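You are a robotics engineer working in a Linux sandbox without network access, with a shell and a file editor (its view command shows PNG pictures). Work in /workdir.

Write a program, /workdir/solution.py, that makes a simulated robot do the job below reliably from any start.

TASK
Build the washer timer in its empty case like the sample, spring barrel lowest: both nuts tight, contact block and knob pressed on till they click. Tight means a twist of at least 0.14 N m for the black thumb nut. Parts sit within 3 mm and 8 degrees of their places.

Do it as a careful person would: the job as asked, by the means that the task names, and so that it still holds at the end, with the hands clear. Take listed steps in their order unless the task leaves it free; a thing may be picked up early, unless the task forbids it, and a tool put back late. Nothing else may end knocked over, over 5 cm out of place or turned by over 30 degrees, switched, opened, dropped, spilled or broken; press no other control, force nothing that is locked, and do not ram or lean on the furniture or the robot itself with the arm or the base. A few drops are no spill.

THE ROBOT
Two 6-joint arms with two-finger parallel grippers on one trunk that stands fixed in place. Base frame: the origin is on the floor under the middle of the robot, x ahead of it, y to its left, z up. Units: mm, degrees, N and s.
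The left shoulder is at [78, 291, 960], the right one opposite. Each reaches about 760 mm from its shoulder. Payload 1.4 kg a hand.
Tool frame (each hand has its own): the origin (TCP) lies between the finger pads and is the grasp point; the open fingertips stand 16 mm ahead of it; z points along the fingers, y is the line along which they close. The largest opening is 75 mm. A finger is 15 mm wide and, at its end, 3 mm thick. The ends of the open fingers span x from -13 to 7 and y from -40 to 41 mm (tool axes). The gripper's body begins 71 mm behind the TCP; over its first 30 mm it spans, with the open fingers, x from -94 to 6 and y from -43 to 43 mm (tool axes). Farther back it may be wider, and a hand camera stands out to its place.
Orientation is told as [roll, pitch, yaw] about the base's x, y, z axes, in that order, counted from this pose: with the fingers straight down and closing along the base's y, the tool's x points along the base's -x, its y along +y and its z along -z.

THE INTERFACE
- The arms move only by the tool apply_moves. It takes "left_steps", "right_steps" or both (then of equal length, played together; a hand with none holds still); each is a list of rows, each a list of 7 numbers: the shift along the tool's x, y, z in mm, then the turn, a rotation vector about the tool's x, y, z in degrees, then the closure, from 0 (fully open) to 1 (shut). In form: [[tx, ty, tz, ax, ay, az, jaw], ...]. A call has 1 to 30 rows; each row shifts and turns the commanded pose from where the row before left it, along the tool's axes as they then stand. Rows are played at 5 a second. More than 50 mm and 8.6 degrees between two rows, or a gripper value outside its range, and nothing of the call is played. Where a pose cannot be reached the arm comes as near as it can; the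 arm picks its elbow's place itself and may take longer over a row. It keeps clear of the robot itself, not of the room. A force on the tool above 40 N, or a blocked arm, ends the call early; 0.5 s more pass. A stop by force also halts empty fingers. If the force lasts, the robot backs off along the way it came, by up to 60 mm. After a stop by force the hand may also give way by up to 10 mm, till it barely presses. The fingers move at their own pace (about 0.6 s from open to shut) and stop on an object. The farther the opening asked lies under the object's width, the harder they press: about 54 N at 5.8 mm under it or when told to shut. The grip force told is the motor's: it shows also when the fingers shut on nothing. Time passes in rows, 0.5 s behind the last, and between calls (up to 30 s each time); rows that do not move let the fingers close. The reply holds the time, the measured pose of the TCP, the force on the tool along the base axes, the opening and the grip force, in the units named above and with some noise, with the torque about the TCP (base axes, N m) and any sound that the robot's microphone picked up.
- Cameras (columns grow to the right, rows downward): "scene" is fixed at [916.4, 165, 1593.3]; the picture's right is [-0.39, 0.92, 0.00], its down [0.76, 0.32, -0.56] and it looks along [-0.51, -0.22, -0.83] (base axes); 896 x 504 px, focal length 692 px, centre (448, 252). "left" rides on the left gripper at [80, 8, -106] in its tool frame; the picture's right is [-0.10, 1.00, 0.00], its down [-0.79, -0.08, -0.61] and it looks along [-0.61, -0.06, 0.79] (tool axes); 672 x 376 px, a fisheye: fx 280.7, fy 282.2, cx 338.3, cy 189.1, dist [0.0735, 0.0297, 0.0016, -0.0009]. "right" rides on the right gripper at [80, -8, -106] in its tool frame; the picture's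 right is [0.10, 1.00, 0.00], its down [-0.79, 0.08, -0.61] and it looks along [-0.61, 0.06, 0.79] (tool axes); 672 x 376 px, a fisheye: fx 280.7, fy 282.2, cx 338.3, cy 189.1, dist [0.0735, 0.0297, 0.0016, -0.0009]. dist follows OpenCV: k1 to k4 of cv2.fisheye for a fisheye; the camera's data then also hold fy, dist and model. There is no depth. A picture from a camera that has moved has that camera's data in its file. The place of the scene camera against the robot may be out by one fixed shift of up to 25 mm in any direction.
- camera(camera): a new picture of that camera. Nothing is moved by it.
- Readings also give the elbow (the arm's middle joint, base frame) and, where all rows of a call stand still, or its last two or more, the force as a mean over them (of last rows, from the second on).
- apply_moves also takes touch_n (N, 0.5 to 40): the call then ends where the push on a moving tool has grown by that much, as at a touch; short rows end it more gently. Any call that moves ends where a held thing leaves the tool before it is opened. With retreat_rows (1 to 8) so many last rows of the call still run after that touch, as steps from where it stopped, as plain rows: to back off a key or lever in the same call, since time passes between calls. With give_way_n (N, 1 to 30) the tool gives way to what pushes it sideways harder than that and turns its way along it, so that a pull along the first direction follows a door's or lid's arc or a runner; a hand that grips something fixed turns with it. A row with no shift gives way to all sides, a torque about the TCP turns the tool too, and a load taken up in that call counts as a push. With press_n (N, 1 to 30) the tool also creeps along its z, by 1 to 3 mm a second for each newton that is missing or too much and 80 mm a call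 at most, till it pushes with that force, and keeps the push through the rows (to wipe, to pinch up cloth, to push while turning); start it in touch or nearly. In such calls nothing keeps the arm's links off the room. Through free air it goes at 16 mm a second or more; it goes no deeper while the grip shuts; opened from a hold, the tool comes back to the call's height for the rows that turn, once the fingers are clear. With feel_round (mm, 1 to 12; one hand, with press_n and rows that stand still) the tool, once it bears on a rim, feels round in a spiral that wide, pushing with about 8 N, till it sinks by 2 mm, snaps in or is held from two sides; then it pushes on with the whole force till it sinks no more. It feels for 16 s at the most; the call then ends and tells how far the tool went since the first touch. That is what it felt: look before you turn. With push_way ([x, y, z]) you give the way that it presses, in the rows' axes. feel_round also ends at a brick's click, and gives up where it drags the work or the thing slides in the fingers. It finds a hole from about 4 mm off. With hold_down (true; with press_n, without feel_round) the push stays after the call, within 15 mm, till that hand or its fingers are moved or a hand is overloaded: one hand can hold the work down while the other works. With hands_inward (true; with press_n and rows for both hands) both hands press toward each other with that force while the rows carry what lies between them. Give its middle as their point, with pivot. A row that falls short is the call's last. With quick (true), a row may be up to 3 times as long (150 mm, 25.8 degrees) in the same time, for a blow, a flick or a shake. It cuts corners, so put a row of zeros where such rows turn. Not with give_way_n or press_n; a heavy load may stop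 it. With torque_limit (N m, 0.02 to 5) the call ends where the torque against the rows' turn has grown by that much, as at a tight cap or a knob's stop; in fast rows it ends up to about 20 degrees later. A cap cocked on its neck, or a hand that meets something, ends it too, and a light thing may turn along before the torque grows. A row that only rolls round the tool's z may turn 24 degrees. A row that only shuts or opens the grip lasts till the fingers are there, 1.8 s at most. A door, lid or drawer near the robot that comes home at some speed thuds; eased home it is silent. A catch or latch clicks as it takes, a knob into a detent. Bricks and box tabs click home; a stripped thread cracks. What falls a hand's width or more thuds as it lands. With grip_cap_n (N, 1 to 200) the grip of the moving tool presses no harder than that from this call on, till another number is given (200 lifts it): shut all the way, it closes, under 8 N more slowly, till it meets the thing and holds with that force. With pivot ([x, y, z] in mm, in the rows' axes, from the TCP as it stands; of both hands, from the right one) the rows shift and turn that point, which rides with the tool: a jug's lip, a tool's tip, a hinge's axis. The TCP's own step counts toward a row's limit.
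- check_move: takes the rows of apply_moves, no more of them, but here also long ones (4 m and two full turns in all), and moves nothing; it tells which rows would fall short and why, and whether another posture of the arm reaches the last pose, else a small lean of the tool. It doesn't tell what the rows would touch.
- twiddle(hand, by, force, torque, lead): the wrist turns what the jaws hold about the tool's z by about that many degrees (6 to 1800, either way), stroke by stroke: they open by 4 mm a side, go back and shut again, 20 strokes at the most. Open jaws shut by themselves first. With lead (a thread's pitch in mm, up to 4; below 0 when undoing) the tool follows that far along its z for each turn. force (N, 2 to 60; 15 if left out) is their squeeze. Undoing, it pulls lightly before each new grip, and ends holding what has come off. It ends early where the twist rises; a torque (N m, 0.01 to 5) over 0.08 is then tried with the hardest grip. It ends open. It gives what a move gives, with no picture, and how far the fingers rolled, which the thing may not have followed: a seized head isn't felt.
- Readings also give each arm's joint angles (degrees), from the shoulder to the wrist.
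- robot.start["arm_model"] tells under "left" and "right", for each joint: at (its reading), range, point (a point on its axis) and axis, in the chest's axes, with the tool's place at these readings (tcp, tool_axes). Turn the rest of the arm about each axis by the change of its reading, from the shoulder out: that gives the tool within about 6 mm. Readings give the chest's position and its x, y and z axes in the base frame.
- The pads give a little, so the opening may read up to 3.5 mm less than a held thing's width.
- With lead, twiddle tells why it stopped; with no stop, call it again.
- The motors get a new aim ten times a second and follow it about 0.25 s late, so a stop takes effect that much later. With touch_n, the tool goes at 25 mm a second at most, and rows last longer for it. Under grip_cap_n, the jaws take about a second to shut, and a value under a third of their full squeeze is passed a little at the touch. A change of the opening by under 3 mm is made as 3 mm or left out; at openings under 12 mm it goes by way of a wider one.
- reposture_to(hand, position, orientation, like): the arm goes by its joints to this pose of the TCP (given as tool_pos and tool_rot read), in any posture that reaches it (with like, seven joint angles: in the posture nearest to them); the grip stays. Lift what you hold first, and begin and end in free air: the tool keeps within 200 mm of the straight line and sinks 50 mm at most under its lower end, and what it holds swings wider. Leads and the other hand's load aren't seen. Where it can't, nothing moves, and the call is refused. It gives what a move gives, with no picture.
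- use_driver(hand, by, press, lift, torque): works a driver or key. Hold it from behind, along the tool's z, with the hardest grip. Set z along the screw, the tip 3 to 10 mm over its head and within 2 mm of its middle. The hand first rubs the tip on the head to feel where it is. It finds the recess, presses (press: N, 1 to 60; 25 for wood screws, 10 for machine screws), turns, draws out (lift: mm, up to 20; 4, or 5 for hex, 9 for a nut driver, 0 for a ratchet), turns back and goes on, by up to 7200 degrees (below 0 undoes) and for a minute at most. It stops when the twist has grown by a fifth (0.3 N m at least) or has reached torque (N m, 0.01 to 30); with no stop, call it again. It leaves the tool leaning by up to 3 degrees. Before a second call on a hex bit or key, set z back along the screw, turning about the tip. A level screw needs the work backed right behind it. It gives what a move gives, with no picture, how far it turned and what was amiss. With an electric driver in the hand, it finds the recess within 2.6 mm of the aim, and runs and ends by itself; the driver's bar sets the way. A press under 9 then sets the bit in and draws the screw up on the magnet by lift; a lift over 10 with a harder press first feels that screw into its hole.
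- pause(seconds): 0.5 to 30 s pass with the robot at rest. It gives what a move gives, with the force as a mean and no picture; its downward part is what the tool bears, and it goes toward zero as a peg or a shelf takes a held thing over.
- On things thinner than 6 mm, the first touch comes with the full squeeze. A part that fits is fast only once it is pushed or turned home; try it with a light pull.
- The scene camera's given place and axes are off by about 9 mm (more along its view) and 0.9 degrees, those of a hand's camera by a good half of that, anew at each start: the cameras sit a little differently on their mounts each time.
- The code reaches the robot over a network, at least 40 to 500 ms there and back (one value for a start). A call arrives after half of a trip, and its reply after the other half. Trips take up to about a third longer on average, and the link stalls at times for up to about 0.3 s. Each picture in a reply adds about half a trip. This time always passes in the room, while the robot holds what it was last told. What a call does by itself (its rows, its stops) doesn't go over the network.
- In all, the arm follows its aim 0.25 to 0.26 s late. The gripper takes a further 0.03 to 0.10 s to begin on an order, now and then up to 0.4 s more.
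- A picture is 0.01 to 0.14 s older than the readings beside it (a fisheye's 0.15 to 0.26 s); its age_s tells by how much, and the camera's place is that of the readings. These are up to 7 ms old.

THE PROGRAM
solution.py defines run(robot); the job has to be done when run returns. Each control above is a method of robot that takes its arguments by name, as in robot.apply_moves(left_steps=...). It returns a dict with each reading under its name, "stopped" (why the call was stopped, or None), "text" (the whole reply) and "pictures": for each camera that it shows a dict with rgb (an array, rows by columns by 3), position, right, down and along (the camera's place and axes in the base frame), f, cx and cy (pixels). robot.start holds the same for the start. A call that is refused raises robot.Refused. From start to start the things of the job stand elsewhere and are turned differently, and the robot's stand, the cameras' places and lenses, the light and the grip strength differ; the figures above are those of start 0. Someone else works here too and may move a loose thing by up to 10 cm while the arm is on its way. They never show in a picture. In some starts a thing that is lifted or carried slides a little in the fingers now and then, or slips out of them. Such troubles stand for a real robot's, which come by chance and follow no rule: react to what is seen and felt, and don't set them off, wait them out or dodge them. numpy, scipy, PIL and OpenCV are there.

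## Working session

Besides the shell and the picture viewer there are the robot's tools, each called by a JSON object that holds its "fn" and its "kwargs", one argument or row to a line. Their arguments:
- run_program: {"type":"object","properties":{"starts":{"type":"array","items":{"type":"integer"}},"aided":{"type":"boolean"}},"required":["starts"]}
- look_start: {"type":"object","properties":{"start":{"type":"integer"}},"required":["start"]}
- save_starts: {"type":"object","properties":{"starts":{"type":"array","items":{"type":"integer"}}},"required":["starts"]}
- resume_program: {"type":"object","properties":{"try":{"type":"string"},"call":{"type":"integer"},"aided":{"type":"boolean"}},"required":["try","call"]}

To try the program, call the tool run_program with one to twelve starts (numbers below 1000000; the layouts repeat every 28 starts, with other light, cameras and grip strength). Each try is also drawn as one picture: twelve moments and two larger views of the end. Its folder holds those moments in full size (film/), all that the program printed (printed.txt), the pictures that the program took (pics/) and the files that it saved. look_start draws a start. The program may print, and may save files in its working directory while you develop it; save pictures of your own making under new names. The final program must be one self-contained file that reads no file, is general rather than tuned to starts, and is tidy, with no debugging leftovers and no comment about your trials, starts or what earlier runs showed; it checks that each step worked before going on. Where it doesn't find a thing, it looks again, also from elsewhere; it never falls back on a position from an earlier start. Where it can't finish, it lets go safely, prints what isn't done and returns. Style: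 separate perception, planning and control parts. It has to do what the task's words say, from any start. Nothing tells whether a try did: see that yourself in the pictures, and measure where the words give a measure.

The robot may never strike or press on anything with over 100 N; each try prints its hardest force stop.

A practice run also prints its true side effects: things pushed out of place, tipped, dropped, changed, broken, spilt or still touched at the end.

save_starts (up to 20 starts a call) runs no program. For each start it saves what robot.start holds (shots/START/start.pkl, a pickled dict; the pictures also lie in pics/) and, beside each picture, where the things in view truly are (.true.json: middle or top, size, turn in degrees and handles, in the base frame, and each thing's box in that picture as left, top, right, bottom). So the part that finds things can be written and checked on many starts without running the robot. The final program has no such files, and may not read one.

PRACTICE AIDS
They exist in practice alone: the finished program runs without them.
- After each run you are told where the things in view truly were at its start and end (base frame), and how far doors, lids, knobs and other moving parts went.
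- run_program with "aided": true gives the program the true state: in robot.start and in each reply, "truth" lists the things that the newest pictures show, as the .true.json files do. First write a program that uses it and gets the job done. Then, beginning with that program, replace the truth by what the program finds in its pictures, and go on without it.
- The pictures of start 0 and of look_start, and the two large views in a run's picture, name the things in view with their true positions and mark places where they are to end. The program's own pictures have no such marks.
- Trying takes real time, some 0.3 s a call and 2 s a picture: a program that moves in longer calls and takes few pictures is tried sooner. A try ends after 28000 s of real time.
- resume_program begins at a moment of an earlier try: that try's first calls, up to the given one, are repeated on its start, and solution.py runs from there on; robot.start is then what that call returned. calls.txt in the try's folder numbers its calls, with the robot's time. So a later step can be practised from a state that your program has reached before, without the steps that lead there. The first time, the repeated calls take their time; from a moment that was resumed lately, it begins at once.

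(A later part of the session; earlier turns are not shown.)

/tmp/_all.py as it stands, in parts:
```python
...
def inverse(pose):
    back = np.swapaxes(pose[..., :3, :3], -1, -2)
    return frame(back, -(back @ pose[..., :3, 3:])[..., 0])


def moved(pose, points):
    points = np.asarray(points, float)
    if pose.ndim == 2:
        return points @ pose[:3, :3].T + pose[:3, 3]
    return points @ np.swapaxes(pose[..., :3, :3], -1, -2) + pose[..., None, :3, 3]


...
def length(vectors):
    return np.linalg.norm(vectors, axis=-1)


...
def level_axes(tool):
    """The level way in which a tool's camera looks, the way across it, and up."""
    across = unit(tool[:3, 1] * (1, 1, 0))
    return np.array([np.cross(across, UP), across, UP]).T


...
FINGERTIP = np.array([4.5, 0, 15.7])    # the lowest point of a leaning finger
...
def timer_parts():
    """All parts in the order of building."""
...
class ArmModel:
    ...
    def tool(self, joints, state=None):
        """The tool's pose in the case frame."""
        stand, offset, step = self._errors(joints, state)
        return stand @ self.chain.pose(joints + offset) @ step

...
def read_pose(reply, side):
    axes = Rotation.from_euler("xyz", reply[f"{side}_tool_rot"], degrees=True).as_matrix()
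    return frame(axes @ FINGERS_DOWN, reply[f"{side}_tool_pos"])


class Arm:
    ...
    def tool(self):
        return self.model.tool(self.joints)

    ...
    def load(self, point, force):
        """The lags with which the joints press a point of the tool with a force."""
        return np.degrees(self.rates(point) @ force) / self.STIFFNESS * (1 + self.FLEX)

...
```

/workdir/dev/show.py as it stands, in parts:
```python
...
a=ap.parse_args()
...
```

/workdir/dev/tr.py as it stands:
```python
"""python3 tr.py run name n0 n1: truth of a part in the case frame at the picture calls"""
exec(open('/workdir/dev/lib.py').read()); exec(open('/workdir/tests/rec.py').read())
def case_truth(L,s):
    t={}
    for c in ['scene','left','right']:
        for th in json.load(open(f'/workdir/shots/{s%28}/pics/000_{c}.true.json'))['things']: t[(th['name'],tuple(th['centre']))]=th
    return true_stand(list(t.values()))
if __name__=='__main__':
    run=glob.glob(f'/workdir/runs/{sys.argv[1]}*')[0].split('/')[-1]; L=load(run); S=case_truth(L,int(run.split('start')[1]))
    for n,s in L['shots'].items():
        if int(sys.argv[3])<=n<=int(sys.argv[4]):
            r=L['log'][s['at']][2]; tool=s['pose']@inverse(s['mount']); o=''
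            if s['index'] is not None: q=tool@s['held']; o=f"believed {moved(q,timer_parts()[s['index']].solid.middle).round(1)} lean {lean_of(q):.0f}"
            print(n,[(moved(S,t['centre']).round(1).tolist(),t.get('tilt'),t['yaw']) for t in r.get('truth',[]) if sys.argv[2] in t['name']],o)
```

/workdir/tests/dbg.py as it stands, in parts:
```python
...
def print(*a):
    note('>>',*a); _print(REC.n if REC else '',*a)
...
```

```bash
cd /workdir; for s in 40 41 42 44 45 46 47 48 50 51; do echo "--- $s"; awk '/== thumb/{p=1} /== (knob|top|conta)/{p=0} p' runs/025_start$s/notes.txt | grep -E "==|hover|peck|shut|strokes|at grip|>>|check" | cut -c1-130 | awk '/strokes/{q=1; print; next} /==/{q=0} !q' | head -24; done
```

```text
--- 40
533|1064 == thumb nut right 4 [-156.0 -145.0 0.0] 25/-40 [0.0 -60.0 56.7] 25/-20 12.0
539|1074   at grip: ahead -1.5 aside -1.1 deep -1.0 open 52
541|1080   shut 18.3 57.0
546|1087   hover [-1.1 -2.3 3.2 -0.5 0.3 -0.2]
548|1091   peck [2.0 -0.2 0.4 0.7 -0.2 -2.8] [-0.5 0.4 0.0]
551|1094   hover [-1.3 -0.4 2.7 -0.0 0.2 -0.2]
553|1098   peck [0.5 0.5 -0.8 0.4 -0.1 -0.6] [-0.8 0.3 0.0]
556|1101   hover [0.3 0.2 6.5 0.1 0.1 -0.1]
559|1106   peck [-3.5 -0.2 -1.6 -0.2 0.3 0.7] [-0.4 0.0 0.0]
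562|1110   hover [-3.7 -0.5 1.1 -0.3 0.9 -0.1]
564|1113   peck [-3.0 -0.6 -1.0 0.0 1.8 -1.1] [0.8 -0.3 0.0]
567|1117   hover [0.7 0.3 5.1 -0.2 0.1 0.1]
569|1120   peck [4.6 -0.4 -3.0 -0.3 -0.8 0.6] [-0.2 0.1 0.0]
572|1124   check 0.25/69 height 6.4 lean 1 0.1 0.2 0.3 0.2 0.2
572|1124 strokes right 35/0 35.0 -85.0
625|1220 == thumb nut right 5 [-96.0 297.0 -3.0] 25/120 [0.0 -60.0 56.7] 25/-20 12.0
628|1236 >> the thumb nut is not where it was seen
648|1295 >> the thumb nut is not where it was seen
654|1316 >> the right hand finds no place to look from
698|1434 >> the thumb nut is nowhere to be seen
704|1462 >> the right hand finds no place to look from
714|1479 == thumb nut right 4 [-97.0 299.0 -3.0] 25/40 [0.0 -60.0 56.7] 25/-20 12.0
720|1495 >> the thumb nut has shifted
722|1498 == thumb nut right 5 [-95.9 295.7 -2.8] 26/120 [0.0 -60.0 56.7] 35/-20 12.0
--- 41
412|872 == thumb nut left 4 [-128.0 140.0 0.0] 30/-80 [0.0 -60.0 56.7] 30/-70 12.0
418|884   at grip: ahead 1.6 aside -0.6 deep 2.1 open 52
420|890   shut 18.4 59.9
427|902   hover [3.2 -5.2 9.8 -0.3 -0.3 -0.6]
428|905   peck [1.2 -0.1 -4.4 1.1 -0.7 0.2] [-0.1 0.5 0.0]
431|910   check 0.63/69 height 4.4 lean 1 0.1 0.6 0.6 0.6 0.0
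431|910 strokes left 45/0 -20.0 -120.0
585|1233 == thumb nut left 4 [-147.0 -87.0 0.0] 30/-80 [0.0 60.0 56.7] 30/-60 12.0
591|1243   at grip: ahead 0.4 aside -3.1 deep 0.9 open 52
593|1248   shut 19.0 60.0
598|1256   hover [1.3 3.0 5.2 0.5 -0.3 0.4]
600|1261   peck [7.0 0.9 2.5 -1.3 -2.0 5.0] [-1.2 1.2 0.0]
603|1265   hover [-0.4 0.6 4.3 -0.1 0.1 0.1]
605|1269   peck [-2.0 -0.1 0.8 -0.7 0.1 2.0] [-0.8 0.6 0.0]
608|1273   hover [-1.1 -0.3 0.9 -0.2 0.2 0.3]
610|1277   peck [-1.5 -0.6 1.0 -0.5 -0.0 1.1] [-0.7 0.7 0.0]
613|1281   hover [-0.4 -2.2 5.0 0.1 0.1 -0.3]
615|1286   peck [-1.6 0.1 1.0 1.3 0.2 -3.0] [-0.4 -0.4 0.0]
618|1289   hover [-0.7 0.1 1.3 0.2 0.3 1.0]
620|1294   peck [-1.3 0.0 1.1 -0.0 0.5 1.9] [-0.1 -0.8 0.0]
623|1297   hover [0.1 -1.5 4.4 0.4 0.3 -0.7]
625|1302   peck [-0.8 -0.4 1.8 0.5 -0.3 -1.3] [-0.2 0.2 0.0]
630|1308 >> the left arm did not get where it was sent
633|1315 >> the left arm did not get where it was sent
--- 42
277|584 == thumb nut PULL left 22 [71.0 -74.0 0.0] 47/-100 [19.3 109.3 0.0]
284|598   at grip: ahead -0.4 aside -1.4 deep 0.6 open 8
288|611 >> the thumb nut is not where it was seen
305|665 == thumb nut left 8 [96.0 -9.0 -3.0] 35/-60 [-140.0 170.0 0.0] 35/-70 12.0
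307|672 >> the thumb nut is not where it was seen
356|839 == thumb nut left 12 [-177.0 386.0 -3.0] -30/-50 [-140.0 220.0 0.0] -30/-110 12.0
358|844 >> the thumb nut is not where it was seen
406|999 >> the thumb nut is nowhere to be seen
425|1076 == thumb nut left 8 [95.0 -8.0 -3.0] 35/-60 [-140.0 170.0 0.0] 35/-70 12.0
429|1085 >> the thumb nut has shifted
503|1339 == thumb nut left 6 [-87.0 254.0 0.0] 40/-20 [0.0 -60.0 56.7] 40/-60 12.0
509|1351   at grip: ahead 3.4 aside -2.6 deep 1.4 open 52
514|1358   at grip: ahead -0.5 aside -1.3 deep 1.4 open 52
516|1363   shut 18.5 57.8
521|1373   hover [0.6 -2.4 9.3 0.2 -0.3 0.1]
522|1376   peck [1.5 0.1 -2.9 2.0 -1.4 -2.0] [-0.3 0.5 0.0]
525|1380   check 0.66/67 height 4.7 lean 0 0.2 0.7 0.7 0.7 0.2
525|1380 strokes left 45/0 -30.0 -100.0
706|1725 == thumb nut left 5 [96.0 -9.0 -3.0] 35/-60 [0.0 60.0 56.7] 35/-60 12.0
708|1728 >> the thumb nut is not where it was seen
759|1889 == thumb nut left 10 [-178.0 387.0 -3.0] -30/-50 [0.0 60.0 56.7] -30/-170 12.0
761|1894 >> the thumb nut is not where it was seen
814|2063 >> the thumb nut is not where it was seen
861|2204 >> the thumb nut is nowhere to be seen
--- 44
264|591 == thumb nut right 3 [-128.0 71.0 0.0] 20/-10 [0.0 -60.0 56.7] 20/-20 12.0
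270|602   at grip: ahead 2.7 aside 1.2 deep 2.7 open 52
272|607   shut 18.8 46.0
277|615   hover [0.6 0.3 6.1 0.1 -0.5 -0.4]
278|618   peck [0.3 -1.5 -3.1 -0.4 -0.5 -0.6] [0.1 0.6 0.0]
281|621   check 0.86/70 height 4.4 lean 1 0.8 0.8 0.9 0.9 0.1
281|621 strokes right 30/0 50.0 -80.0
394|858 == thumb nut left 3 [-75.0 9.0 0.0] 10/-170 [0.0 60.0 56.7] 10/-90 12.0
402|874   at grip: ahead -1.0 aside -2.4 deep -0.1 open 32
404|877   shut 18.5 47.3
410|887   hover [2.8 1.8 7.0 0.3 -0.6 -0.1]
411|890   peck [-0.2 -0.6 -4.3 -0.0 -0.6 1.2] [0.3 -0.1 0.0]
414|894   check 0.77/71 height 4.0 lean 0 0.8 0.7 0.7 0.7 0.1
414|894 strokes left 5/0 -5.0 -185.0
--- 45
278|701 == thumb nut right 3 [-93.0 15.0 0.0] 10/20 [0.0 -60.0 56.7] 10/10 12.0
284|713   at grip: ahead -0.2 aside -1.6 deep -0.1 open 52
286|718   shut 19.0 59.0
291|726   hover [1.1 1.3 5.4 0.1 -0.0 -0.1]
293|731   peck [-2.9 0.5 -1.9 0.2 0.4 1.5] [1.0 0.0 0.0]
296|734   hover [-0.1 0.1 4.1 0.1 -0.2 0.0]
298|739   peck [-0.3 0.2 2.2 0.0 0.0 0.8] [1.0 0.0 0.0]
301|742   hover [-0.8 -0.6 2.1 0.0 0.2 -0.3]
303|747   peck [-2.3 0.6 0.5 -0.1 0.5 -0.8] [1.2 -0.1 0.0]
306|750   hover [0.5 -0.0 3.6 -0.1 0.3 0.2]
308|755   peck [0.5 -0.5 2.1 -0.3 0.4 1.0] [1.5 0.1 0.0]
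311|758   hover [0.7 0.5 3.5 0.3 0.1 0.2]
313|763   peck [4.3 0.4 2.7 0.2 -0.9 1.2] [0.3 -0.3 0.0]
316|767   hover [0.6 -0.8 5.2 -0.1 -0.4 -0.3]
318|772   peck [-2.5 0.9 -2.3 0.2 -0.6 -1.6] [0.0 -0.7 0.0]
321|775   hover [-1.3 -0.3 2.4 -0.0 0.6 -0.1]
323|780   peck [3.4 -0.1 2.1 -0.1 0.2 1.3] [-0.2 -0.6 0.0]
326|783   hover [0.6 -0.9 2.3 -0.0 -0.2 0.3]
328|788   peck [-0.4 2.2 2.3 0.2 -0.3 -1.9] [-0.1 -0.8 0.0]
331|792   hover [1.2 0.9 5.5 0.0 -0.5 0.0]
333|796   peck [-0.2 -1.3 2.1 -0.3 -0.5 3.9] [-0.0 -0.9 0.0]
336|800   hover [0.8 0.0 5.3 -0.1 -0.2 0.1]
338|805   peck [0.1 -0.6 1.9 -0.3 -0.2 1.2] [-0.1 -0.7 0.0]
341|808   hover [-2.8 0.3 2.0 0.2 0.6 0.1]
--- 46
352|742 == thumb nut right 4 [-68.0 -11.0 0.0] 20/0 [0.0 -60.0 56.7] 20/-20 12.0
358|753   at grip: ahead 1.5 aside -1.1 deep -1.1 open 32
360|757   shut 18.5 57.6
365|765   hover [-1.5 -0.5 4.4 0.1 -0.0 0.1]
366|768   peck [-0.8 0.1 -5.3 0.3 0.2 -0.5] [0.3 -0.1 0.0]
369|771   check 0.75/65 height 3.7 lean 1 0.7 0.7 0.7 0.7 0.1
369|771 strokes right 25/0 55.0 -85.0
469|990 == thumb nut left 4 [-149.0 181.0 0.0] -10/-110 [0.0 60.0 56.7] -10/-150 12.0
475|1001   at grip: ahead -0.1 aside -0.5 deep -0.4 open 52
477|1006   shut 18.5 57.0
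482|1014   hover [0.5 1.8 5.6 0.1 -0.1 0.1]
483|1017   peck [-0.7 -0.9 -2.6 0.3 0.4 0.4] [-0.1 -0.4 0.0]
486|1020   check 0.70/79 height 6.2 lean 1 0.4 0.5 0.7 0.6 0.6
486|1020 strokes left 10/0 25.0 -155.0
--- 47
241|517 == thumb nut right 3 [-123.0 26.0 0.0] 10/30 [0.0 -60.0 56.7] 10/10 12.0
247|527   at grip: ahead 0.9 aside -0.8 deep 1.0 open 52
249|532   shut 18.8 54.1
254|539   hover [0.2 1.9 4.9 0.1 -0.4 0.3]
255|542   peck [-2.7 -0.2 -3.1 -0.0 0.1 2.9] [1.1 0.3 0.0]
258|546   check 0.89/67 height 5.4 lean 1 0.7 0.8 0.8 0.9 0.9
258|546 strokes right 5/0 95.0 -85.0
340|750 == thumb nut left 3 [-159.0 129.0 0.0] 20/-40 [0.0 60.0 56.7] 20/-30 12.0
346|761   at grip: ahead 1.5 aside -0.5 deep 1.4 open 52
348|766   shut 19.5 50.6
353|775   hover [-2.4 -1.4 1.2 0.3 0.5 -0.4]
356|781   peck [-2.7 0.2 -3.1 0.9 1.2 -2.5] [0.4 -0.2 0.0]
359|784   check 0.79/69 height 4.9 lean 0 0.2 0.8 0.8 0.7 0.1
360|792 strokes right 30/0 100.0 -40.0
--- 48
271|595 == thumb nut PULL right 10 [-31.0 -91.0 0.0] 30/-25 [-56.8 5.0 0.0]
277|617   at grip: ahead 1.4 aside 0.8 deep 1.2 open 8
281|627 >> the thumb nut is not where it was seen
322|768 >> the right hand finds no place to look from
331|787 >> the thumb nut is nowhere to be seen
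349|846 == thumb nut right 6 [-79.0 246.0 0.0] 10/0 [-60.0 250.0 0.0] 10/0 12.0
356|870   at grip: ahead -2.5 aside -0.0 deep 0.8 open 52
358|876   shut 18.5 56.9
387|936 == thumb nut right 4 [-78.0 -86.0 0.0] 30/-20 [0.0 -60.0 56.7] 30/-30 12.0
393|948   at grip: ahead -0.9 aside 0.3 deep 0.1 open 36
395|953   shut 18.5 51.7
400|961   hover [2.8 0.0 7.2 0.2 -0.2 -0.1]
401|965   peck [-0.4 -0.1 -4.3 0.2 -0.0 -0.1] [0.2 -0.0 0.0]
406|973   check 0.72/69 height 4.4 lean 1 0.1 0.7 0.7 0.7 0.2
406|973 strokes right 45/0 25.0 -85.0
530|1248 == thumb nut right 3 [-57.3 249.1 0.0] 20/0 [0.0 60.0 56.7] 20/-20 12.0
537|1261   at grip: ahead -1.9 aside -0.0 deep 0.7 open 52
539|1267   shut 18.5 56.8
544|1276   hover [6.3 -0.3 8.2 -0.2 -1.2 -0.1]
545|1280   peck [-1.1 0.2 -3.2 -0.0 -1.1 -0.9] [0.4 -0.2 0.0]
548|1284   check 0.93/70 height 5.4 lean 1 0.8 0.9 0.9 0.9 0.9
548|1284 strokes right 30/0 40.0 -80.0
--- 50
256|636 == thumb nut left 5 [-127.0 282.0 0.0] 35/-140 [0.0 -60.0 56.7] 35/-70 12.0
262|650   at grip: ahead 1.2 aside 3.8 deep 1.7 open 51
264|657   shut 18.9 55.1
269|668   hover [2.3 1.0 9.2 -0.4 -0.6 0.2]
270|672   peck [-0.3 0.0 -4.0 -1.5 -0.6 1.4] [0.0 -0.1 0.0]
273|676   check 0.55/66 height 4.5 lean 1 0.1 0.5 0.5 0.5 0.2
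273|676 strokes left 45/0 -25.0 -115.0
418|1007 == thumb nut left 3 [-116.0 41.0 0.0] 10/-70 [0.0 60.0 56.7] 10/-60 12.0
425|1020   at grip: ahead -0.3 aside 0.5 deep 0.1 open 52
427|1026   shut 18.5 55.2
432|1035   hover [2.0 -0.3 7.4 -0.2 0.1 1.1]
434|1040   peck [0.8 -0.7 2.1 -0.3 -0.3 1.1] [0.1 0.4 0.0]
437|1044   hover [1.5 1.9 8.3 0.8 -0.8 0.4]
439|1050   peck [-2.7 0.3 -2.7 0.5 -0.4 3.8] [0.6 -0.6 0.0]
442|1054   check 0.71/71 height 5.1 lean 1 0.7 0.7 0.7 0.7 0.1
442|1054 strokes left 10/0 25.0 -155.0
--- 51
286|650 == thumb nut right 6 [-158.0 202.0 0.0] -20/-50 [0.0 -60.0 56.7] -20/-40 12.0
292|660   at grip: ahead -0.4 aside -0.6 deep -0.3 open 52
294|665   shut 19.2 53.6
300|676   hover [2.4 1.4 7.0 0.3 -0.6 -0.1]
301|679   peck [1.2 -0.0 -4.7 0.8 -1.0 0.8] [-0.4 0.3 0.0]
304|683   check 0.75/74 height 8.3 lean 1 0.6 0.6 0.7 0.7 0.7
306|688   check 0.78/72 height 4.7 lean 1 0.7 0.7 0.7 0.8 0.1
306|688 strokes right 5/0 100.0 -80.0
387|892 == thumb nut right 3 [-94.0 86.0 0.0] 10/60 [0.0 60.0 56.7] 10/20 12.0
393|903 >> the thumb nut has shifted
394|906 == thumb nut right 3 [-94.5 86.0 0.0] 10/60 [0.0 60.0 56.7] 10/20 12.0
400|914   at grip: ahead -0.5 aside 0.0 deep 1.7 open 48
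402|919   shut 18.9 50.0
407|927   hover [1.5 1.1 5.1 -0.1 -0.4 0.2]
408|930   peck [-1.4 0.8 -3.8 -0.6 -0.2 2.7] [0.6 -0.1 0.0]
411|934   check 0.87/66 height 5.1 lean 1 0.8 0.9 0.9 0.9 0.1
411|934 strokes right 5/0 120.0 -60.0
```

```bash
cd /workdir/dev; python3 tr.py 025_start45 nut 279 360 | cut -c1-200; awk -F'|' '$1>=278 && $1<=297' ../runs/025_start45/notes.txt | cut -c1-200; python3 tr.py 025_start41 nut 586 640 | cut -c1-200
```

```text
280 [([-93.1, 15.3, 6.0], 0, 106.0), ([-106.1, 88.3, 6.0], 0, 87.0)] 
282 [([-93.1, 15.3, 6.0], 0, 106.0), ([-106.1, 88.3, 6.0], 0, 87.0)] 
284 [([-93.1, 15.3, 6.0], 0, 106.0), ([-106.1, 88.3, 6.0], 0, 87.0)] 
289 [([1.9, -59.7, 100.0], 2, 95.0), ([-106.1, 88.3, 6.0], 0, 87.0)] believed [ -0.7 -59.8  97.5] lean 0
291 [([2.9, -58.7, 76.0], 2, 95.0), ([-106.1, 88.3, 6.0], 0, 87.0)] believed [  0.9 -58.6  77.4] lean 0
296 [([1.9, -59.7, 74.0], 1, 94.0), ([-106.1, 88.3, 6.0], 0, 87.0)] believed [ -0.1 -59.9  76.2] lean 0
301 [([1.9, -60.7, 73.0], 0, 94.0), ([-106.1, 88.3, 6.0], 0, 87.0)] believed [ -0.5 -60.6  74.2] lean 0
306 [([2.9, -59.7, 74.0], 0, 94.0), ([-106.1, 88.3, 6.0], 0, 87.0)] believed [  0.4 -60.   75.6] lean 0
311 [([2.9, -58.7, 74.0], 0, 94.0), ([-106.1, 88.3, 6.0], 0, 87.0)] believed [  0.6 -59.4  75.5] lean 0
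316 [([2.9, -60.7, 75.0], 1, 94.0), ([-106.1, 88.3, 6.0], 0, 87.0)] believed [  0.7 -60.7  77.2] lean 0
321 [([0.9, -60.7, 73.0], 1, 94.0), ([-106.1, 88.3, 6.0], 0, 87.0)] believed [ -1.2 -60.6  74.4] lean 1
326 [([2.9, -59.7, 73.0], 0, 94.0), ([-106.1, 88.3, 6.0], 0, 87.0)] believed [  0.7 -60.8  74.3] lean 0
331 [([2.9, -58.7, 76.0], 0, 94.0), ([-106.1, 88.3, 6.0], 0, 87.0)] believed [  1.  -58.9  77.5] lean 1
336 [([2.9, -59.7, 76.0], 0, 94.0), ([-106.1, 88.3, 6.0], 0, 87.0)] believed [  0.8 -59.7  77.4] lean 0
341 [([-1.1, -59.7, 72.0], 1, 94.0), ([-106.1, 88.3, 6.0], 0, 87.0)] believed [ -2.8 -60.3  74. ] lean 1
346 [([3.9, -59.7, 76.0], 1, 93.0), ([-106.1, 88.3, 6.0], 0, 87.0)] believed [  1.9 -60.8  77.1] lean 0
351 [([2.9, -59.7, 73.0], 1, 93.0), ([-106.1, 88.3, 6.0], 0, 87.0)] believed [  0.7 -60.4  74.7] lean 0
356 [([2.9, -58.7, 77.0], 1, 93.0), ([-106.1, 88.3, 6.0], 0, 87.0)] believed [  0.5 -59.1  78.8] lean 0
278|701      cam 0.66/349 s5 [-0.4 0.1 0.4]
278|701   check 0.88/269 height -3.2 lean 0 0.9 0.9 0.8 0.8 0.8 0.6 0.3
278|701 checkpoint thumb nut
278|701 == thumb nut right 3 [-93.0 15.0 0.0] 10/20 [0.0 -60.0 56.7] 10/10 12.0
280|707      cam 0.75/878 s1 [-0.5 -0.4 0.3]
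280|707    sight 0.64 [-1.0 -1.0 0.0]
280|707    fit 0.84/74 sink 0.3 [0.5 1.0 -0.0] [-93.5 15.0 -0.0] lean 0
282|710      cam 0.69/731 s3 [-0.1 -0.4 -0.3]
282|710    fit 0.53/71 sink 0.3 [-0.6 0.9 0.6] [-93.8 15.2 0.0] lean 0
284|713      cam 0.66/665 s0 [0.0 -0.0 -0.1]
284|713    fit 0.51/71 sink 0.3 [-0.3 0.3 0.2] [-93.9 15.0 0.0] lean 0
284|713   at grip: ahead -0.2 aside -1.6 deep -0.1 open 52
286|718   shut 19.0 59.0
289|723      cam 0.80/831 s1 [-0.5 -0.3 -0.3]
289|723    held 0.01,0.67/51 [0.1 0.1 4.1 -0.0 -1.6 0.0] SLID
291|726      cam 0.83/888 s14 [0.8 0.3 0.1]
291|726    held 0.74,0.72/51 [0.0 0.0 0.0 -0.0 -0.0 0.0] 
291|726   hover [1.1 1.3 5.4 0.1 -0.0 -0.1]
293|731   peck [-2.9 0.5 -1.9 0.2 0.4 1.5] [1.0 0.0 0.0]
296|734      cam 0.83/878 s1 [-0.1 0.1 -0.2]
296|734    held 0.54,0.61/53 [-0.0 -0.0 -0.0 0.0 -0.1 -0.0] 
296|734   hover [-0.1 0.1 4.1 0.1 -0.2 0.0]
587 [([-0.0, -58.9, 63.0], 0, 131.0), ([-145.7, -87.2, 6.0], 0, 85.0)] 
589 [([-0.0, -58.9, 63.0], 0, 131.0), ([-145.7, -87.2, 6.0], 0, 85.0)] 
591 [([-0.0, -58.9, 63.0], 0, 131.0), ([-145.7, -87.2, 6.0], 0, 85.0)] 
596 [([-0.0, -58.9, 63.0], 0, 131.0), ([-0.0, 58.4, 90.0], 1, 104.0)] believed [-0.6 59.3 95.9] lean 1
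598 [([-0.0, -58.9, 63.0], 0, 131.0), ([4.2, 59.9, 72.0], 1, 103.0)] believed [ 3.1 60.4 77.2] lean 1
603 [([-0.0, -58.9, 63.0], 0, 131.0), ([1.4, 59.9, 71.0], 0, 103.0)] believed [ 0.3 60.6 76.3] lean 0
608 [([-0.0, -58.9, 63.0], 0, 131.0), ([-0.0, 61.3, 68.0], 0, 102.0)] believed [-0.8 61.2 72.5] lean 0
613 [([-0.0, -58.9, 63.0], 0, 131.0), ([-0.7, 59.2, 71.0], 1, 101.0)] believed [-2.2 59.5 76.7] lean 0
618 [([-0.0, -58.9, 63.0], 0, 131.0), ([-0.0, 61.3, 68.0], 0, 100.0)] believed [-0.5 60.8 73. ] lean 0
623 [([-0.0, -58.9, 63.0], 0, 131.0), ([-0.0, 59.9, 71.0], 0, 98.0)] believed [-1.2 59.4 76.2] lean 0
639 [([-0.0, -58.9, 63.0], 0, 131.0), ([-0.0, 61.3, 68.0], 0, 127.0)] 
```

```bash
cd /workdir/dev; awk -F'|' '$1>=585 && $1<=603' ../runs/025_start41/notes.txt | cut -c1-200; python3 show.py 025_start41 591 596 598 603 --part 9 --half 55 --scale 3.5 --cols 4; cp ../v/a.png ../v/b.png;  python3 show.py 025_start45 284 289 291 296 --part 8 --half 55 --scale 3.5 --cols 4; python3 -c "
import cv2,numpy as np
cv2.imwrite('/workdir/v/a.png',np.vstack([cv2.imread('/workdir/v/b.png'),cv2.imread('/workdir/v/a.png')]))"
```

```text
585|1233 checkpoint thumb nut
585|1233 == thumb nut left 4 [-147.0 -87.0 0.0] 30/-80 [0.0 60.0 56.7] 30/-60 12.0
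587|1238      cam 0.77/606 s1 [-0.0 -0.4 0.6]
587|1238    sight 0.61 [1.0 1.0 0.0]
587|1238    fit 0.81/69 sink 0.3 [-0.1 -0.9 0.0] [-146.0 -86.9 0.0] lean 0
589|1241      cam 0.74/585 s2 [-0.2 -0.2 0.1]
589|1241    fit 0.80/69 sink 0.3 [-0.1 0.7 0.1] [-146.1 -86.5 0.0] lean 0
591|1243      cam 0.73/500 s3 [0.2 0.2 0.2]
591|1243    fit 0.85/63 sink 0.3 [-0.0 -0.7 1.0] [-146.0 -86.5 0.0] lean 0
591|1243   at grip: ahead 0.4 aside -3.1 deep 0.9 open 52
593|1248   shut 19.0 60.0
596|1254      cam 0.64/532 s2 [-0.8 -0.7 0.3]
596|1254    held 0.07,0.18/44 [-0.0 -0.0 1.6 -0.0 1.6 -0.0] SLID
598|1256      cam 0.67/636 s9 [0.6 0.4 -0.2]
598|1256    held 0.08,0.16/44 [0.3 -0.0 0.3 0.0 0.0 -0.0] 
598|1256   hover [1.3 3.0 5.2 0.5 -0.3 0.4]
600|1261   peck [7.0 0.9 2.5 -1.3 -2.0 5.0] [-1.2 1.2 0.0]
603|1265      cam 0.62/528 s1 [0.1 -0.1 0.1]
603|1265    held 0.08,0.13/44 [0.2 0.0 0.2 -0.0 0.0 0.0] 
603|1265   hover [-0.4 0.6 4.3 -0.1 0.1 0.1]
```

View /workdir/v/a.png

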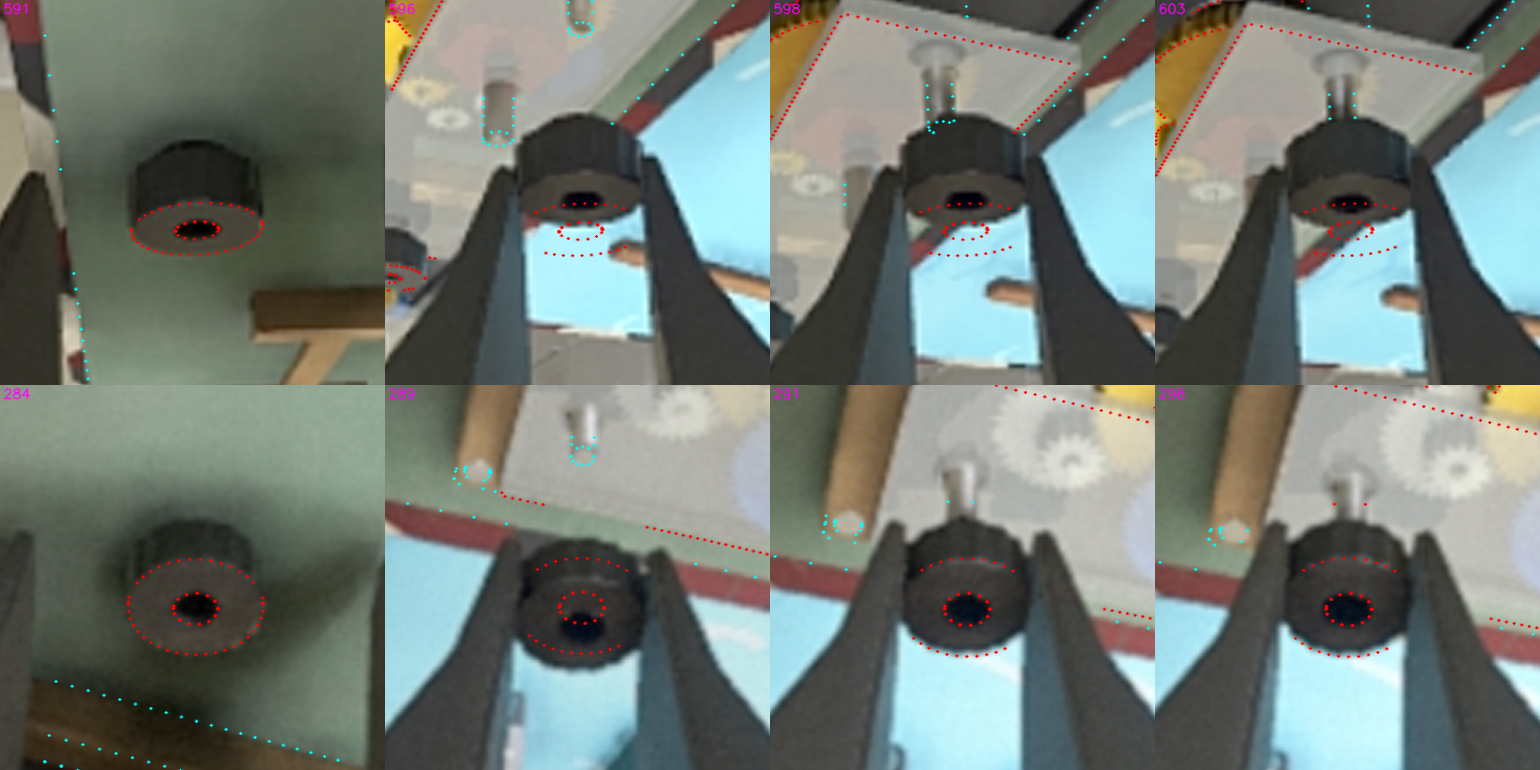

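```bash
cd /workdir/dev; cat > hs.py <<'EOF'
"""true minus believed place of held parts (ahead, aside, up), per hold"""
exec(open('/workdir/dev/tr.py').read().split("if __name__")[0])
P=timer_parts()
for d in sorted(glob.glob(f'/workdir/runs/{sys.argv[1]}*')):
    run=d.split('/')[-1]; L=load(run); S=case_truth(L,int(run.split('start')[1])); line=[]; last=None
    for n,s in L['shots'].items():
        k=s['index']
        if k is None or k!=last:
            if line: print(run[-2:],*line)
            line=[]
        last=k
        if k is None: continue
        r=L['log'][s['at']][2]; tool=s['pose']@inverse(s['mount']); q=tool@s['held']; m=moved(q,P[k].solid.middle)
        ts=[t for t in r.get('truth',[]) if P[k].name in t['name']]
        if not ts: continue
        t=min(ts,key=lambda t:length(moved(S,t['centre'])-m))
        e=(moved(S,t['centre'])-m)@level_axes(tool)
        if not line: line=[n,P[k].name[:5],f'{np.degrees(np.arcsin(-tool[2,0])):.0f}']
        if len(line)<7: line.append('(%.0f %.0f %.0f|%s)'%(*e,t.get('tilt')))
EOF
python3 hs.py 025 | sed 's/-0/0/g' > /tmp/hs.txt; wc -l /tmp/hs.txt; python3 - <<'EOF'
import re
for l in open('/tmp/hs.txt'):
    v=[list(map(int,m)) for m in re.findall(r'\((-?\d+) (-?\d+) (-?\d+)\|',l)]
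    if v and (max(abs(x) for w in v for x in (w[0],w[2]))>=3): print(l.strip())
EOF
```

```text
136 /tmp/hs.txt
40 100 yello 20 (0 0 3|0) (-1 0 2|0)
40 119 blue  29 (3 1 0|0) (1 1 0|0) (2 0 -1|0)
40 163 brass 31 (-5 0 1|2) (-4 0 3|3)
40 322 conta 10 (1 1 3|1) (1 0 0|1) (0 1 -1|0) (0 0 0|0)
40 381 top p 29 (7 0 0|1) (5 0 1|1) (4 0 1|1) (4 0 1|1)
40 499 top p 34 (7 -1 -3|1) (2 0 0|1) (2 -1 0|3) (3 -1 0|2)
40 544 thumb 25 (4 1 3|1) (4 1 -1|0) (5 0 -1|0) (3 0 -1|1)
40 734 thumb 36 (-5 0 3|1) (-5 0 2|1)
41 107 yello 17 (-3 0 0|2) (-2 0 1|3) (-2 1 1|0) (-2 0 1|2)
41 157 blue  19 (-3 0 0|1) (-2 0 1|1)
41 333 conta 28 (3 1 3|1) (1 2 -1|1) (2 1 0|1) (1 1 -1|0)
41 386 top p 28 (5 1 1|3)
41 405 top p 19 (-4 0 2|1) (-1 0 1|0)
41 596 thumb 30 (1 0 -6|1) (1 1 -5|1) (1 1 -5|0) (0 1 -5|0)
42 444 top p 37 (7 -14 4|1)
44 67 white 30 (-3 0 -1|1) (-1 0 1|1) (-1 0 0|2)
44 210 conta 9 (0 0 4|0) (0 0 0|0) (0 0 1|1)
45 144 switc 25 (3 0 0|1) (3 1 -1|1) (2 0 -1|1) (2 0 -1|1)
45 214 conta -38 (-1 0 3|12)
45 271 top p 10 (0 -1 3|1) (0 -1 3|1)
46 145 white -20 (-4 0 -1|1)
46 268 conta 9 (2 0 4|90)
46 300 conta 10 (0 0 3|0) (0 0 0|1) (0 0 -1|0)
46 480 thumb -10 (0 -1 3|1) (0 0 -2|3)
46 591 knob 14 (1 0 3|1) (1 0 -1|1)
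47 229 top p 10 (0 0 4|0) (0 -2 5|0) (0 0 5|0)
47 351 thumb 19 (2 1 3|11) (3 1 -2|11)
48 162 switc 28 (0 0 3|1) (-2 0 2|2)
50 232 top p 24 (3 -5 1|1)
50 430 thumb 9 (2 0 3|2) (2 -1 -2|1) (2 -1 -2|2)
51 208 conta 10 (-4 0 6|88)
51 242 conta 10 (2 0 4|0) (0 0 0|0)
51 511 knob -10 (0 0 3|0) (-1 0 3|1) (-2 1 3|1)
```

```bash
cd /workdir/dev; cat > hs2.py <<'EOF'
"""reading change during the grip vs. true shift"""
exec(open('/workdir/dev/tr.py').read().split("if __name__")[0])
P=timer_parts()
for d in sorted(glob.glob(f'/workdir/runs/{sys.argv[1]}*')):
    run=d.split('/')[-1]; L=load(run); S=case_truth(L,int(run.split('start')[1])); last=None; prev=None
    for n,s in L['shots'].items():
        k=s['index']
        if k is not None and last is None:
            r=L['log'][s['at']][2]; tool=s['pose']@inverse(s['mount']); q=tool@s['held']; m=moved(q,P[k].solid.middle)
            ts=[t for t in r.get('truth',[]) if P[k].name in t['name']]
            side=L['log'][s['at']][1]['camera']
            if ts:
                t=min(ts,key=lambda t:length(moved(S,t['centre'])-m)); e=(moved(S,t['centre'])-m)@level_axes(tool)
                i=prev['at']; a=read_pose(L['log'][i-1][2],side); bs=[read_pose(L['log'][i+j][2],side) for j in (1,2)]
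                t0=prev['pose']@inverse(prev['mount']); tip=moved(t0,FINGERTIP)[2]
                # error of the part's estimate before the grip
                r0=L['log'][i][2]; ts0=[t for t in r0.get('truth',[]) if P[k].name in t['name']]
                m0=moved(t0@s['held'],P[k].solid.middle); e0=min(((moved(S,t['centre'])-m0)@level_axes(t0) for t in ts0),key=length) if ts0 else np.zeros(3)
                print(run[-2:],n,P[k].name[:5],f'{np.degrees(np.arcsin(-tool[2,0])):3.0f}','err',e.round(0),'before',e0.round(0),'moved',*[((moved(b,FINGERTIP)-moved(a,FINGERTIP))@level_axes(a)).round(1) for b in bs],f'tip {tip:.1f}', 'heldx/z',moved(s['held'],P[k].solid.middle)[::2].round(0),'BIG' if max(abs(e[0]),abs(e[2]))>2.5 else '')
        last=k; prev=s
EOF
python3 hs2.py 025 | sed 's/\. /,/g; s/\.\]/]/g; s/  */ /g; s/-0\([],]\)/0\1/g' > /tmp/hs2.txt; grep BIG /tmp/hs2.txt; echo; grep -v BIG /tmp/hs2.txt | grep -E "thumb|knob" | head -30
```

```text
40 100 yello 20 err [0,0,3] before [0, 0,0] moved [-0.4 0.6 -1.7] [-0.4 0.6 -1.7] tip 3.6 heldx/z [ 3,16] BIG
40 119 blue 29 err [3,1,0] before [ 0, 0,0] moved [-1, -0.3 -1.4] [-0.9 -0.2 -1.4] tip 5.1 heldx/z [ 2,15] BIG
40 163 brass 31 err [-5, 0, 1] before [-4,0, 2] moved [ 2.3 -0.2 -0.1] [ 2.8 -0.2 0.1] tip 4.3 heldx/z [ 3,19] BIG
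40 322 conta 10 err [1,1,3] before [0,0, 0] moved [-1.3 -0.1 -2.1] [-1.3 -0.1 -2.1] tip 13.6 heldx/z [ 1,15] BIG
40 381 top p 29 err [7,0,0] before [ 5,-1,-1] moved [-1.5 -0.3 -2.5] [-1.3 -0.2 -2.4] tip 10.0 heldx/z [ 2,13] BIG
40 499 top p 34 err [ 7,-1,-3] before [ 6, 0,-2] moved [-0.4 0, -0.5] [-0.6 -0.1 -0.8] tip 7.6 heldx/z [18,-1] BIG
40 544 thumb 25 err [4,1,3] before [ 1,-2,0] moved [-1.3 -0.5 -2.7] [-1.4 -0.6 -2.9] tip 4.0 heldx/z [ 4,14] BIG
40 734 thumb 36 err [-5,0, 3] before [-5,-3, 2] moved [ 0.1 0.2 -1.2] [ 0.2 -0.1 -1.2] tip 0.6 heldx/z [ 3,14] BIG
41 107 yello 17 err [-3, 0, 0] before [-2, 2,0] moved [1.5 3.3 0.2] [1.8 3.2 0.3] tip 3.4 heldx/z [0,15] BIG
41 157 blue 19 err [-3, 0,0] before [-1, 0,0] moved [ 2.6 -0.1 0.1] [ 2.7 -0.1 0.1] tip 1.3 heldx/z [ 3,13] BIG
41 333 conta 28 err [3,1,3] before [0,2,1] moved [-1.5 0, -3.5] [-1.5 -0.1 -3.5] tip 12.0 heldx/z [ 0,16] BIG
41 386 top p 28 err [5,1,1] before [ -2,-18, 0] moved [ 0.1 0.1 -1.1] [ 0.4 0.4 -1.2] tip 5.9 heldx/z [-52, 41] BIG
41 405 top p 19 err [-4,0, 2] before [0,-4, 0] moved [ 3.3 -6.5 -0.4] [ 3.5 -6.5 -0.5] tip 1.3 heldx/z [-1,17] BIG
41 596 thumb 30 err [ 1, 0,-6] before [ 1,-3,0] moved [-1, -0.6 -2,] [-0.9 -0.7 -2,] tip 2.1 heldx/z [ 1,13] BIG
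42 444 top p 37 err [ 7,-14, 4] before [ 3,-14, -1] moved [-1.4 -1.1 -5.1] [-1.3 -1.1 -5.1] tip 6.1 heldx/z [-47, 47] BIG
44 67 white 30 err [-3, 0,-1] before [0,0,0] moved [2.6 0.4 0.2] [2.7 0.5 0.2] tip 4.5 heldx/z [ 2,14] BIG
44 210 conta 9 err [ 0,0, 4] before [-1,0, 0] moved [-0.5 -1, -3.3] [-0.6 -1, -3.2] tip 14.3 heldx/z [-1,16] BIG
45 144 switc 25 err [ 3, 0,0] before [ 0, 2,0] moved [ 0, -2.9 -0.1] [ 0, -3, -0.1] tip -0.3 heldx/z [ 1,12] BIG
45 214 conta -38 err [-1,0, 3] before [-1, 0, 0] moved [2.7 0.7 0.1] [2.8 0.5 0.1] tip 1.3 heldx/z [-1,14] BIG
45 271 top p 10 err [ 0,-1, 3] before [-2,-1, 2] moved [ 0.3 1.6 -2.5] [0, 1.6 -2.5] tip 5.1 heldx/z [-1,11] BIG
45 289 thumb 10 err [ 3,0, 3] before [ 1,-2,0] moved [-1.4 0, -2.6] [-1.4 0.1 -2.6] tip 3.1 heldx/z [ 1,13] BIG
46 145 white -20 err [-4, 0,-1] before [-3,-1,0] moved [-1.5 0.1 1.7] [-1.8 0.1 1.8] tip 4.2 heldx/z [ 0,14] BIG
46 268 conta 9 err [ 2,0, 4] before [ 1,-1,-1] moved [-1, -0.8 -3.8] [-0.8 -1.1 -3.6] tip 3.6 heldx/z [ 0,13] BIG
46 300 conta 10 err [0,0,3] before [ 0,0, 0] moved [-0.4 -0.1 -2.2] [-0.4 -0.1 -2.2] tip 13.1 heldx/z [ 2,14] BIG
46 480 thumb -10 err [ 0,-1, 3] before [ 0,0,0] moved [-1.6 -0.7 -1.5] [-1.4 -0.8 -1.5] tip 3.5 heldx/z [0,12] BIG
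46 591 knob 14 err [ 1,0, 3] before [ 0,-2,0] moved [-1.5 -0.5 -2.8] [-1.4 -0.6 -2.9] tip 7.2 heldx/z [ 2,14] BIG
47 229 top p 10 err [ 0,0, 4] before [-2, 1, 2] moved [-0.4 1.6 -2.6] [-0.4 1.6 -2.6] tip 3.4 heldx/z [0,10] BIG
47 351 thumb 19 err [2,1,3] before [ 1,-1,-1] moved [-0.3 0.2 -2.3] [-0.4 1.3 -2.4] tip 2.2 heldx/z [0,13] BIG
48 162 switc 28 err [0,0, 3] before [0,-2,0] moved [ 0.1 -1.7 -2.2] [ 0.2 -2, -2.2] tip 3.2 heldx/z [ 3,15] BIG
50 232 top p 24 err [ 3,-5, 1] before [ -3,-17, 1] moved [ 0.4 0.2 -1,] [ 0.1 0.5 -1,] tip 5.9 heldx/z [-56, 37] BIG
50 430 thumb 9 err [ 2,0, 3] before [ 1,0,0] moved [-1.8 0.3 -2.8] [-1.7 0.7 -2.9] tip 2.9 heldx/z [ 1,13] BIG
51 208 conta 10 err [-4,0, 6] before [-3,0, 3] moved [-0.8 4.4 -2.2] [-0.8 4.1 -2.2] tip 1.9 heldx/z [ 1,15] BIG
51 242 conta 10 err [2,0,4] before [ 0, 0,0] moved [-2.6 0, -3.2] [-2.6 -0.2 -3.2] tip 14.0 heldx/z [ 3,15] BIG
51 511 knob -10 err [0, 0, 3] before [ 1, 0,0] moved [-1, -0.3 -1.9] [-1, -0.8 -2,] tip 8.6 heldx/z [ 0,14] BIG

41 425 thumb 29 err [-1, 0, 1] before [0,-1,0] moved [ 0.8 -1.4 -0.3] [ 1, -1.8 -0.3] tip 0.9 heldx/z [0,13] 
42 519 thumb 40 err [-1,0, 1] before [-1,-2,0] moved [ 0.4 -1, -0.5] [ 0.5 -1, -0.5] tip 1.6 heldx/z [ 2,12] 
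44 275 thumb 18 err [-2, 1, 1] before [0, 1,0] moved [ 2.8 0, 0.2] [2.9 0.2 0.2] tip 0.3 heldx/z [-2,12] 
44 408 thumb 10 err [-1, 0, 0] before [0,-2,0] moved [ 0.1 -0.4 -0.3] [ 0.2 -0.4 -0.3] tip 3.1 heldx/z [ 2,13] 
44 510 knob 9 err [ 0,0, 1] before [0,0,0] moved [-0.7 0, -1.1] [-0.7 0, -1.2] tip 4.7 heldx/z [-1,12] 
46 363 thumb 20 err [ 1,0, 2] before [-1,-1,0] moved [-0.6 0.2 -1.8] [-0.8 0.1 -2,] tip 4.1 heldx/z [ 0,15] 
47 252 thumb 10 err [ 2,0, 2] before [ 1, 0,0] moved [-1.2 0.3 -2,] [-1.2 0.3 -2.1] tip 2.0 heldx/z [0,12] 
47 470 knob 25 err [ 0,0, 0] before [-1, 1,0] moved [-0.2 1.1 -0.1] [-0.5 1.1 -0.2] tip 2.9 heldx/z [ 1,14] 
48 361 thumb 10 err [0,0,1] before [0,-1,0] moved [-0.4 -0.2 -0.7] [-0.4 -0.2 -0.7] tip 2.2 heldx/z [ 3,12] 
48 398 thumb 30 err [ 1,0, 1] before [ 0, 0,0] moved [ 0.3 0, -0.3] [ 0.1 -0.1 -0.7] tip 2.9 heldx/z [ 3,13] 
48 542 thumb 19 err [1,0,1] before [-1,-1,0] moved [-0.7 -0.2 -1.7] [-0.7 0.1 -1.8] tip 2.3 heldx/z [ 3,12] 
48 677 knob 25 err [ 0,0, 1] before [-2,0,-1] moved [-1, 0.4 -1.3] [-1, 0.4 -1.3] tip 2.5 heldx/z [ 3,12] 
50 267 thumb 37 err [ 1,-1, 0] before [ 2, 2,0] moved [ 0.9 1.8 -0.4] [ 1.3 1.5 -0.4] tip 1.7 heldx/z [ 0,13] 
50 563 knob 19 err [ 0,-1, 2] before [-1,-1,0] moved [-0.7 0.4 -1.2] [-0.8 0.5 -1.3] tip 3.6 heldx/z [-1,15] 
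51 298 thumb -18 err [ 0,0, 0] before [-1,-1,-1] moved [-0.7 -0.7 -0.8] [-0.7 -0.7 -0.8] tip 5.6 heldx/z [-1,12] 
51 405 thumb 9 err [1,1,0] before [ 0,0,0] moved [-0.2 0, -0.2] [-0.2 -0.1 -0.2] tip 1.3 heldx/z [ 1,11] 
```

```bash
cd /workdir/dev; awk -F'|' '$1>=277 && $1<=308 || $1>=425 && $1<=453' ../runs/025_start42/notes.txt | grep -v " cam " | cut -c1-200;  awk -F'|' '$1>=271 && $1<=282' ../runs/025_start48/notes.txt | cut -c1-200; python3 tr.py 025_start42 nut 279 308 | sed -n '1,5p;$p' | cut -c1-200;python3 tr.py 025_start48 nut 272 283 | cut -c1-200; python3 show.py 025_start42 284 288 307 429 --part 9 --half 75 --scale 2.5 --cols 4; cp ../v/a.png ../v/b.png;  python3 show.py 025_start48 273 275 277 281 --part 8 --half 75 --scale 2.5 --cols 4; python3 -c "
import cv2,numpy as np
cv2.imwrite('/workdir/v/a.png',np.vstack([cv2.imread('/workdir/v/b.png'),cv2.imread('/workdir/v/a.png')]))"
```

```text
277|584 == thumb nut PULL left 22 [71.0 -74.0 0.0] 47/-100 [19.3 109.3 0.0]
279|591    sight 0.42 [2.0 0.0 0.0]
279|591    fit 0.82/70 sink 0.3 [-0.6 0.1 0.2] [72.4 -73.9 0.2] lean 1
281|594    fit 0.74/52 sink 0.3 [-0.5 -0.0 -0.6] [72.3 -74.2 -0.4] lean 0
282|597   deepen 3.1
284|598    fit 0.00/0 sink 0.3 [1.0 4.5 0.9] [73.3 -69.5 0.0] lean 0
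284|598    hidden 0.44
284|598   at grip: ahead -0.4 aside -1.4 deep 0.6 open 8
285|604   pulled [0.4 -1.1 5.4]
288|611    sight 0.05 [-13.0 18.0 0.0]
288|611    fit 0.23/73 sink 0.3 [-1.9 1.2 -0.0] [76.6 54.3 -3.0] lean 3
288|611    sight 0.08 [83.0 -68.0 0.0]
288|611    fit 0.20/61 sink 0.3 [1.1 -1.3 0.0] [175.7 -34.2 -3.0] lean 0
288|611 >> the thumb nut is not where it was seen
304|649 survey top p[-107.0 -194.0 10.0]0.52 thumb[-87.0 254.0 0.0]0.58 thumb[96.0 -9.0 -3.0]0.46 knob[-26.0 228.0 0.0]0.72
305|665 == thumb nut left 8 [96.0 -9.0 -3.0] 35/-60 [-140.0 170.0 0.0] 35/-70 12.0
307|672    sight 0.37 [3.0 -2.0 0.0]
307|672    fit 0.37/70 sink 0.3 [0.0 -0.5 0.0] [99.1 -11.5 -3.0] lean 0
307|672    sight 0.37 [3.0 -2.0 0.0]
307|672    fit 0.37/70 sink 0.3 [0.0 -0.5 0.0] [99.1 -11.5 -3.0] lean 0
307|672 >> the thumb nut is not where it was seen
425|1076 == thumb nut left 8 [95.0 -8.0 -3.0] 35/-60 [-140.0 170.0 0.0] 35/-70 12.0
427|1083    sight 0.39 [4.0 -3.0 0.0]
427|1083    fit 0.41/69 sink 0.3 [-0.0 -0.1 0.0] [99.0 -11.1 -3.0] lean 0
429|1085    fit 0.21/69 sink 0.2 [0.0 -1.6 0.8] [99.4 -11.8 -3.0] lean 0
429|1085 >> the thumb nut has shifted
432|1099 == top plate right 11 [-107.1 -194.7 10.0] 40/-75 [-10.0 170.0 0.0] 40/5 12.0
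434|1106    sight 0.37 [0.0 3.0 0.0]
434|1106    fit 0.74/216 sink 0.3 [0.9 -2.2 -0.1] [-106.2 -193.9 9.9] lean 0
436|1109    fit 0.77/242 sink 0.3 [-0.4 3.6 0.1] [-107.6 -191.5 10.5] lean 1
438|1112    fit 0.76/241 sink 0.3 [-1.3 0.8 0.1] [-109.0 -190.5 11.0] lean 1
438|1112   at grip: ahead 0.4 aside 0.4 deep 2.7 open 72
440|1117   shut 40.8 56.3
444|1125    held 0.12,0.25/97 [-0.0 -0.2 1.9 2.8 -0.0 0.0] SLID
446|1129   lowered [-0.9 -0.3 10.8 0.2 -0.0 0.2]
450|1142 == top plate left 4 [-9.8 169.1 10.8] 30/-10 [0.0 0.0 52.7] 30/-90 12.0
452|1148    sight 0.27 [-12.0 -10.0 0.0]
452|1148    fit 0.46/263 sink 0.3 [0.1 -1.7 -0.0] [-21.7 157.4 10.7] lean 1
452|1148    sight 0.27 [-12.0 -10.0 0.0]
452|1148    fit 0.46/263 sink 0.3 [0.1 -1.7 -0.0] [-21.7 157.4 10.7] lean 1
452|1148 >> the top plate is not where it was seen
271|595      cam 0.73/909 s4 [0.0 -0.7 0.0]
271|595 survey top p[-107.0 -194.0 10.0]0.62 thumb[-83.0 246.0 0.0]0.67 thumb[-31.0 -91.0 0.0]0.61 knob[-78.0 405.0 -3.0]0.87
271|595 == thumb nut PULL right 10 [-31.0 -91.0 0.0] 30/-25 [-56.8 5.0 0.0]
273|611      cam 0.75/788 s6 [1.4 0.8 0.0]
273|611    sight 0.63 [0.0 1.0 0.0]
273|611    fit 0.70/71 sink 0.3 [0.4 -0.8 0.0] [-30.6 -90.8 0.0] lean 0
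275|614      cam 0.67/834 s4 [-0.9 -0.4 -0.1]
275|614    fit 0.70/70 sink 0.2 [0.1 1.4 0.3] [-30.6 -90.3 0.0] lean 0
277|617      cam 0.66/755 s7 [-0.2 -0.6 0.1]
277|617    fit 0.37/54 sink 0.2 [-0.6 1.0 -0.1] [-31.0 -90.1 -0.0] lean 0
277|617    hidden 0.72
277|617   at grip: ahead 1.4 aside 0.8 deep 1.2 open 8
278|621   pulled [-10.8 1.5 -5.3]
281|627      cam 0.80/742 s2 [-0.6 0.5 -0.5]
281|627    sight 0.12 [5.0 2.0 0.0]
281|627    fit 0.84/31 sink 0.3 [5.4 -3.4 0.0] [-77.0 -86.7 0.0] lean 0
281|627    sight 0.15 [-105.0 -108.0 0.0]
281|627    fit 0.35/72 sink 0.3 [0.3 -4.6 -3.0] [-192.1 -198.0 -3.0] lean 0
281|627 >> the thumb nut is not where it was seen
279 [([-87.0, 252.9, 6.0], 0, -43.0), ([72.1, -74.5, 6.0], 0, -129.0)] 
281 [([-87.0, 252.9, 6.0], 0, -43.0), ([72.1, -74.5, 6.0], 0, -129.0)] 
284 [([-87.0, 252.9, 6.0], 0, -43.0), ([72.1, -74.5, 6.0], 0, -129.0)] 
288 [([-87.0, 252.9, 6.0], 0, -43.0), ([99.7, -14.4, 4.0], 180, 161.0)] 
291 [([-87.0, 252.9, 6.0], 0, -43.0), ([99.7, -14.4, 4.0], 180, 161.0)] 
307 [([-87.0, 252.9, 6.0], 0, -43.0), ([99.7, -14.4, 4.0], 180, 161.0)] 
273 [([-79.9, 244.4, 6.0], 0, 54.0), ([-30.4, -90.8, 6.0], 0, -88.0)] 
275 [([-79.9, 244.4, 6.0], 0, 54.0), ([-30.4, -90.8, 6.0], 0, -88.0)] 
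277 [([-79.9, 244.4, 6.0], 0, 54.0), ([-30.4, -90.8, 6.0], 0, -88.0)] 
281 [([-79.9, 244.4, 6.0], 0, 54.0), ([-77.1, -86.5, 6.0], 0, -78.0)] 
```

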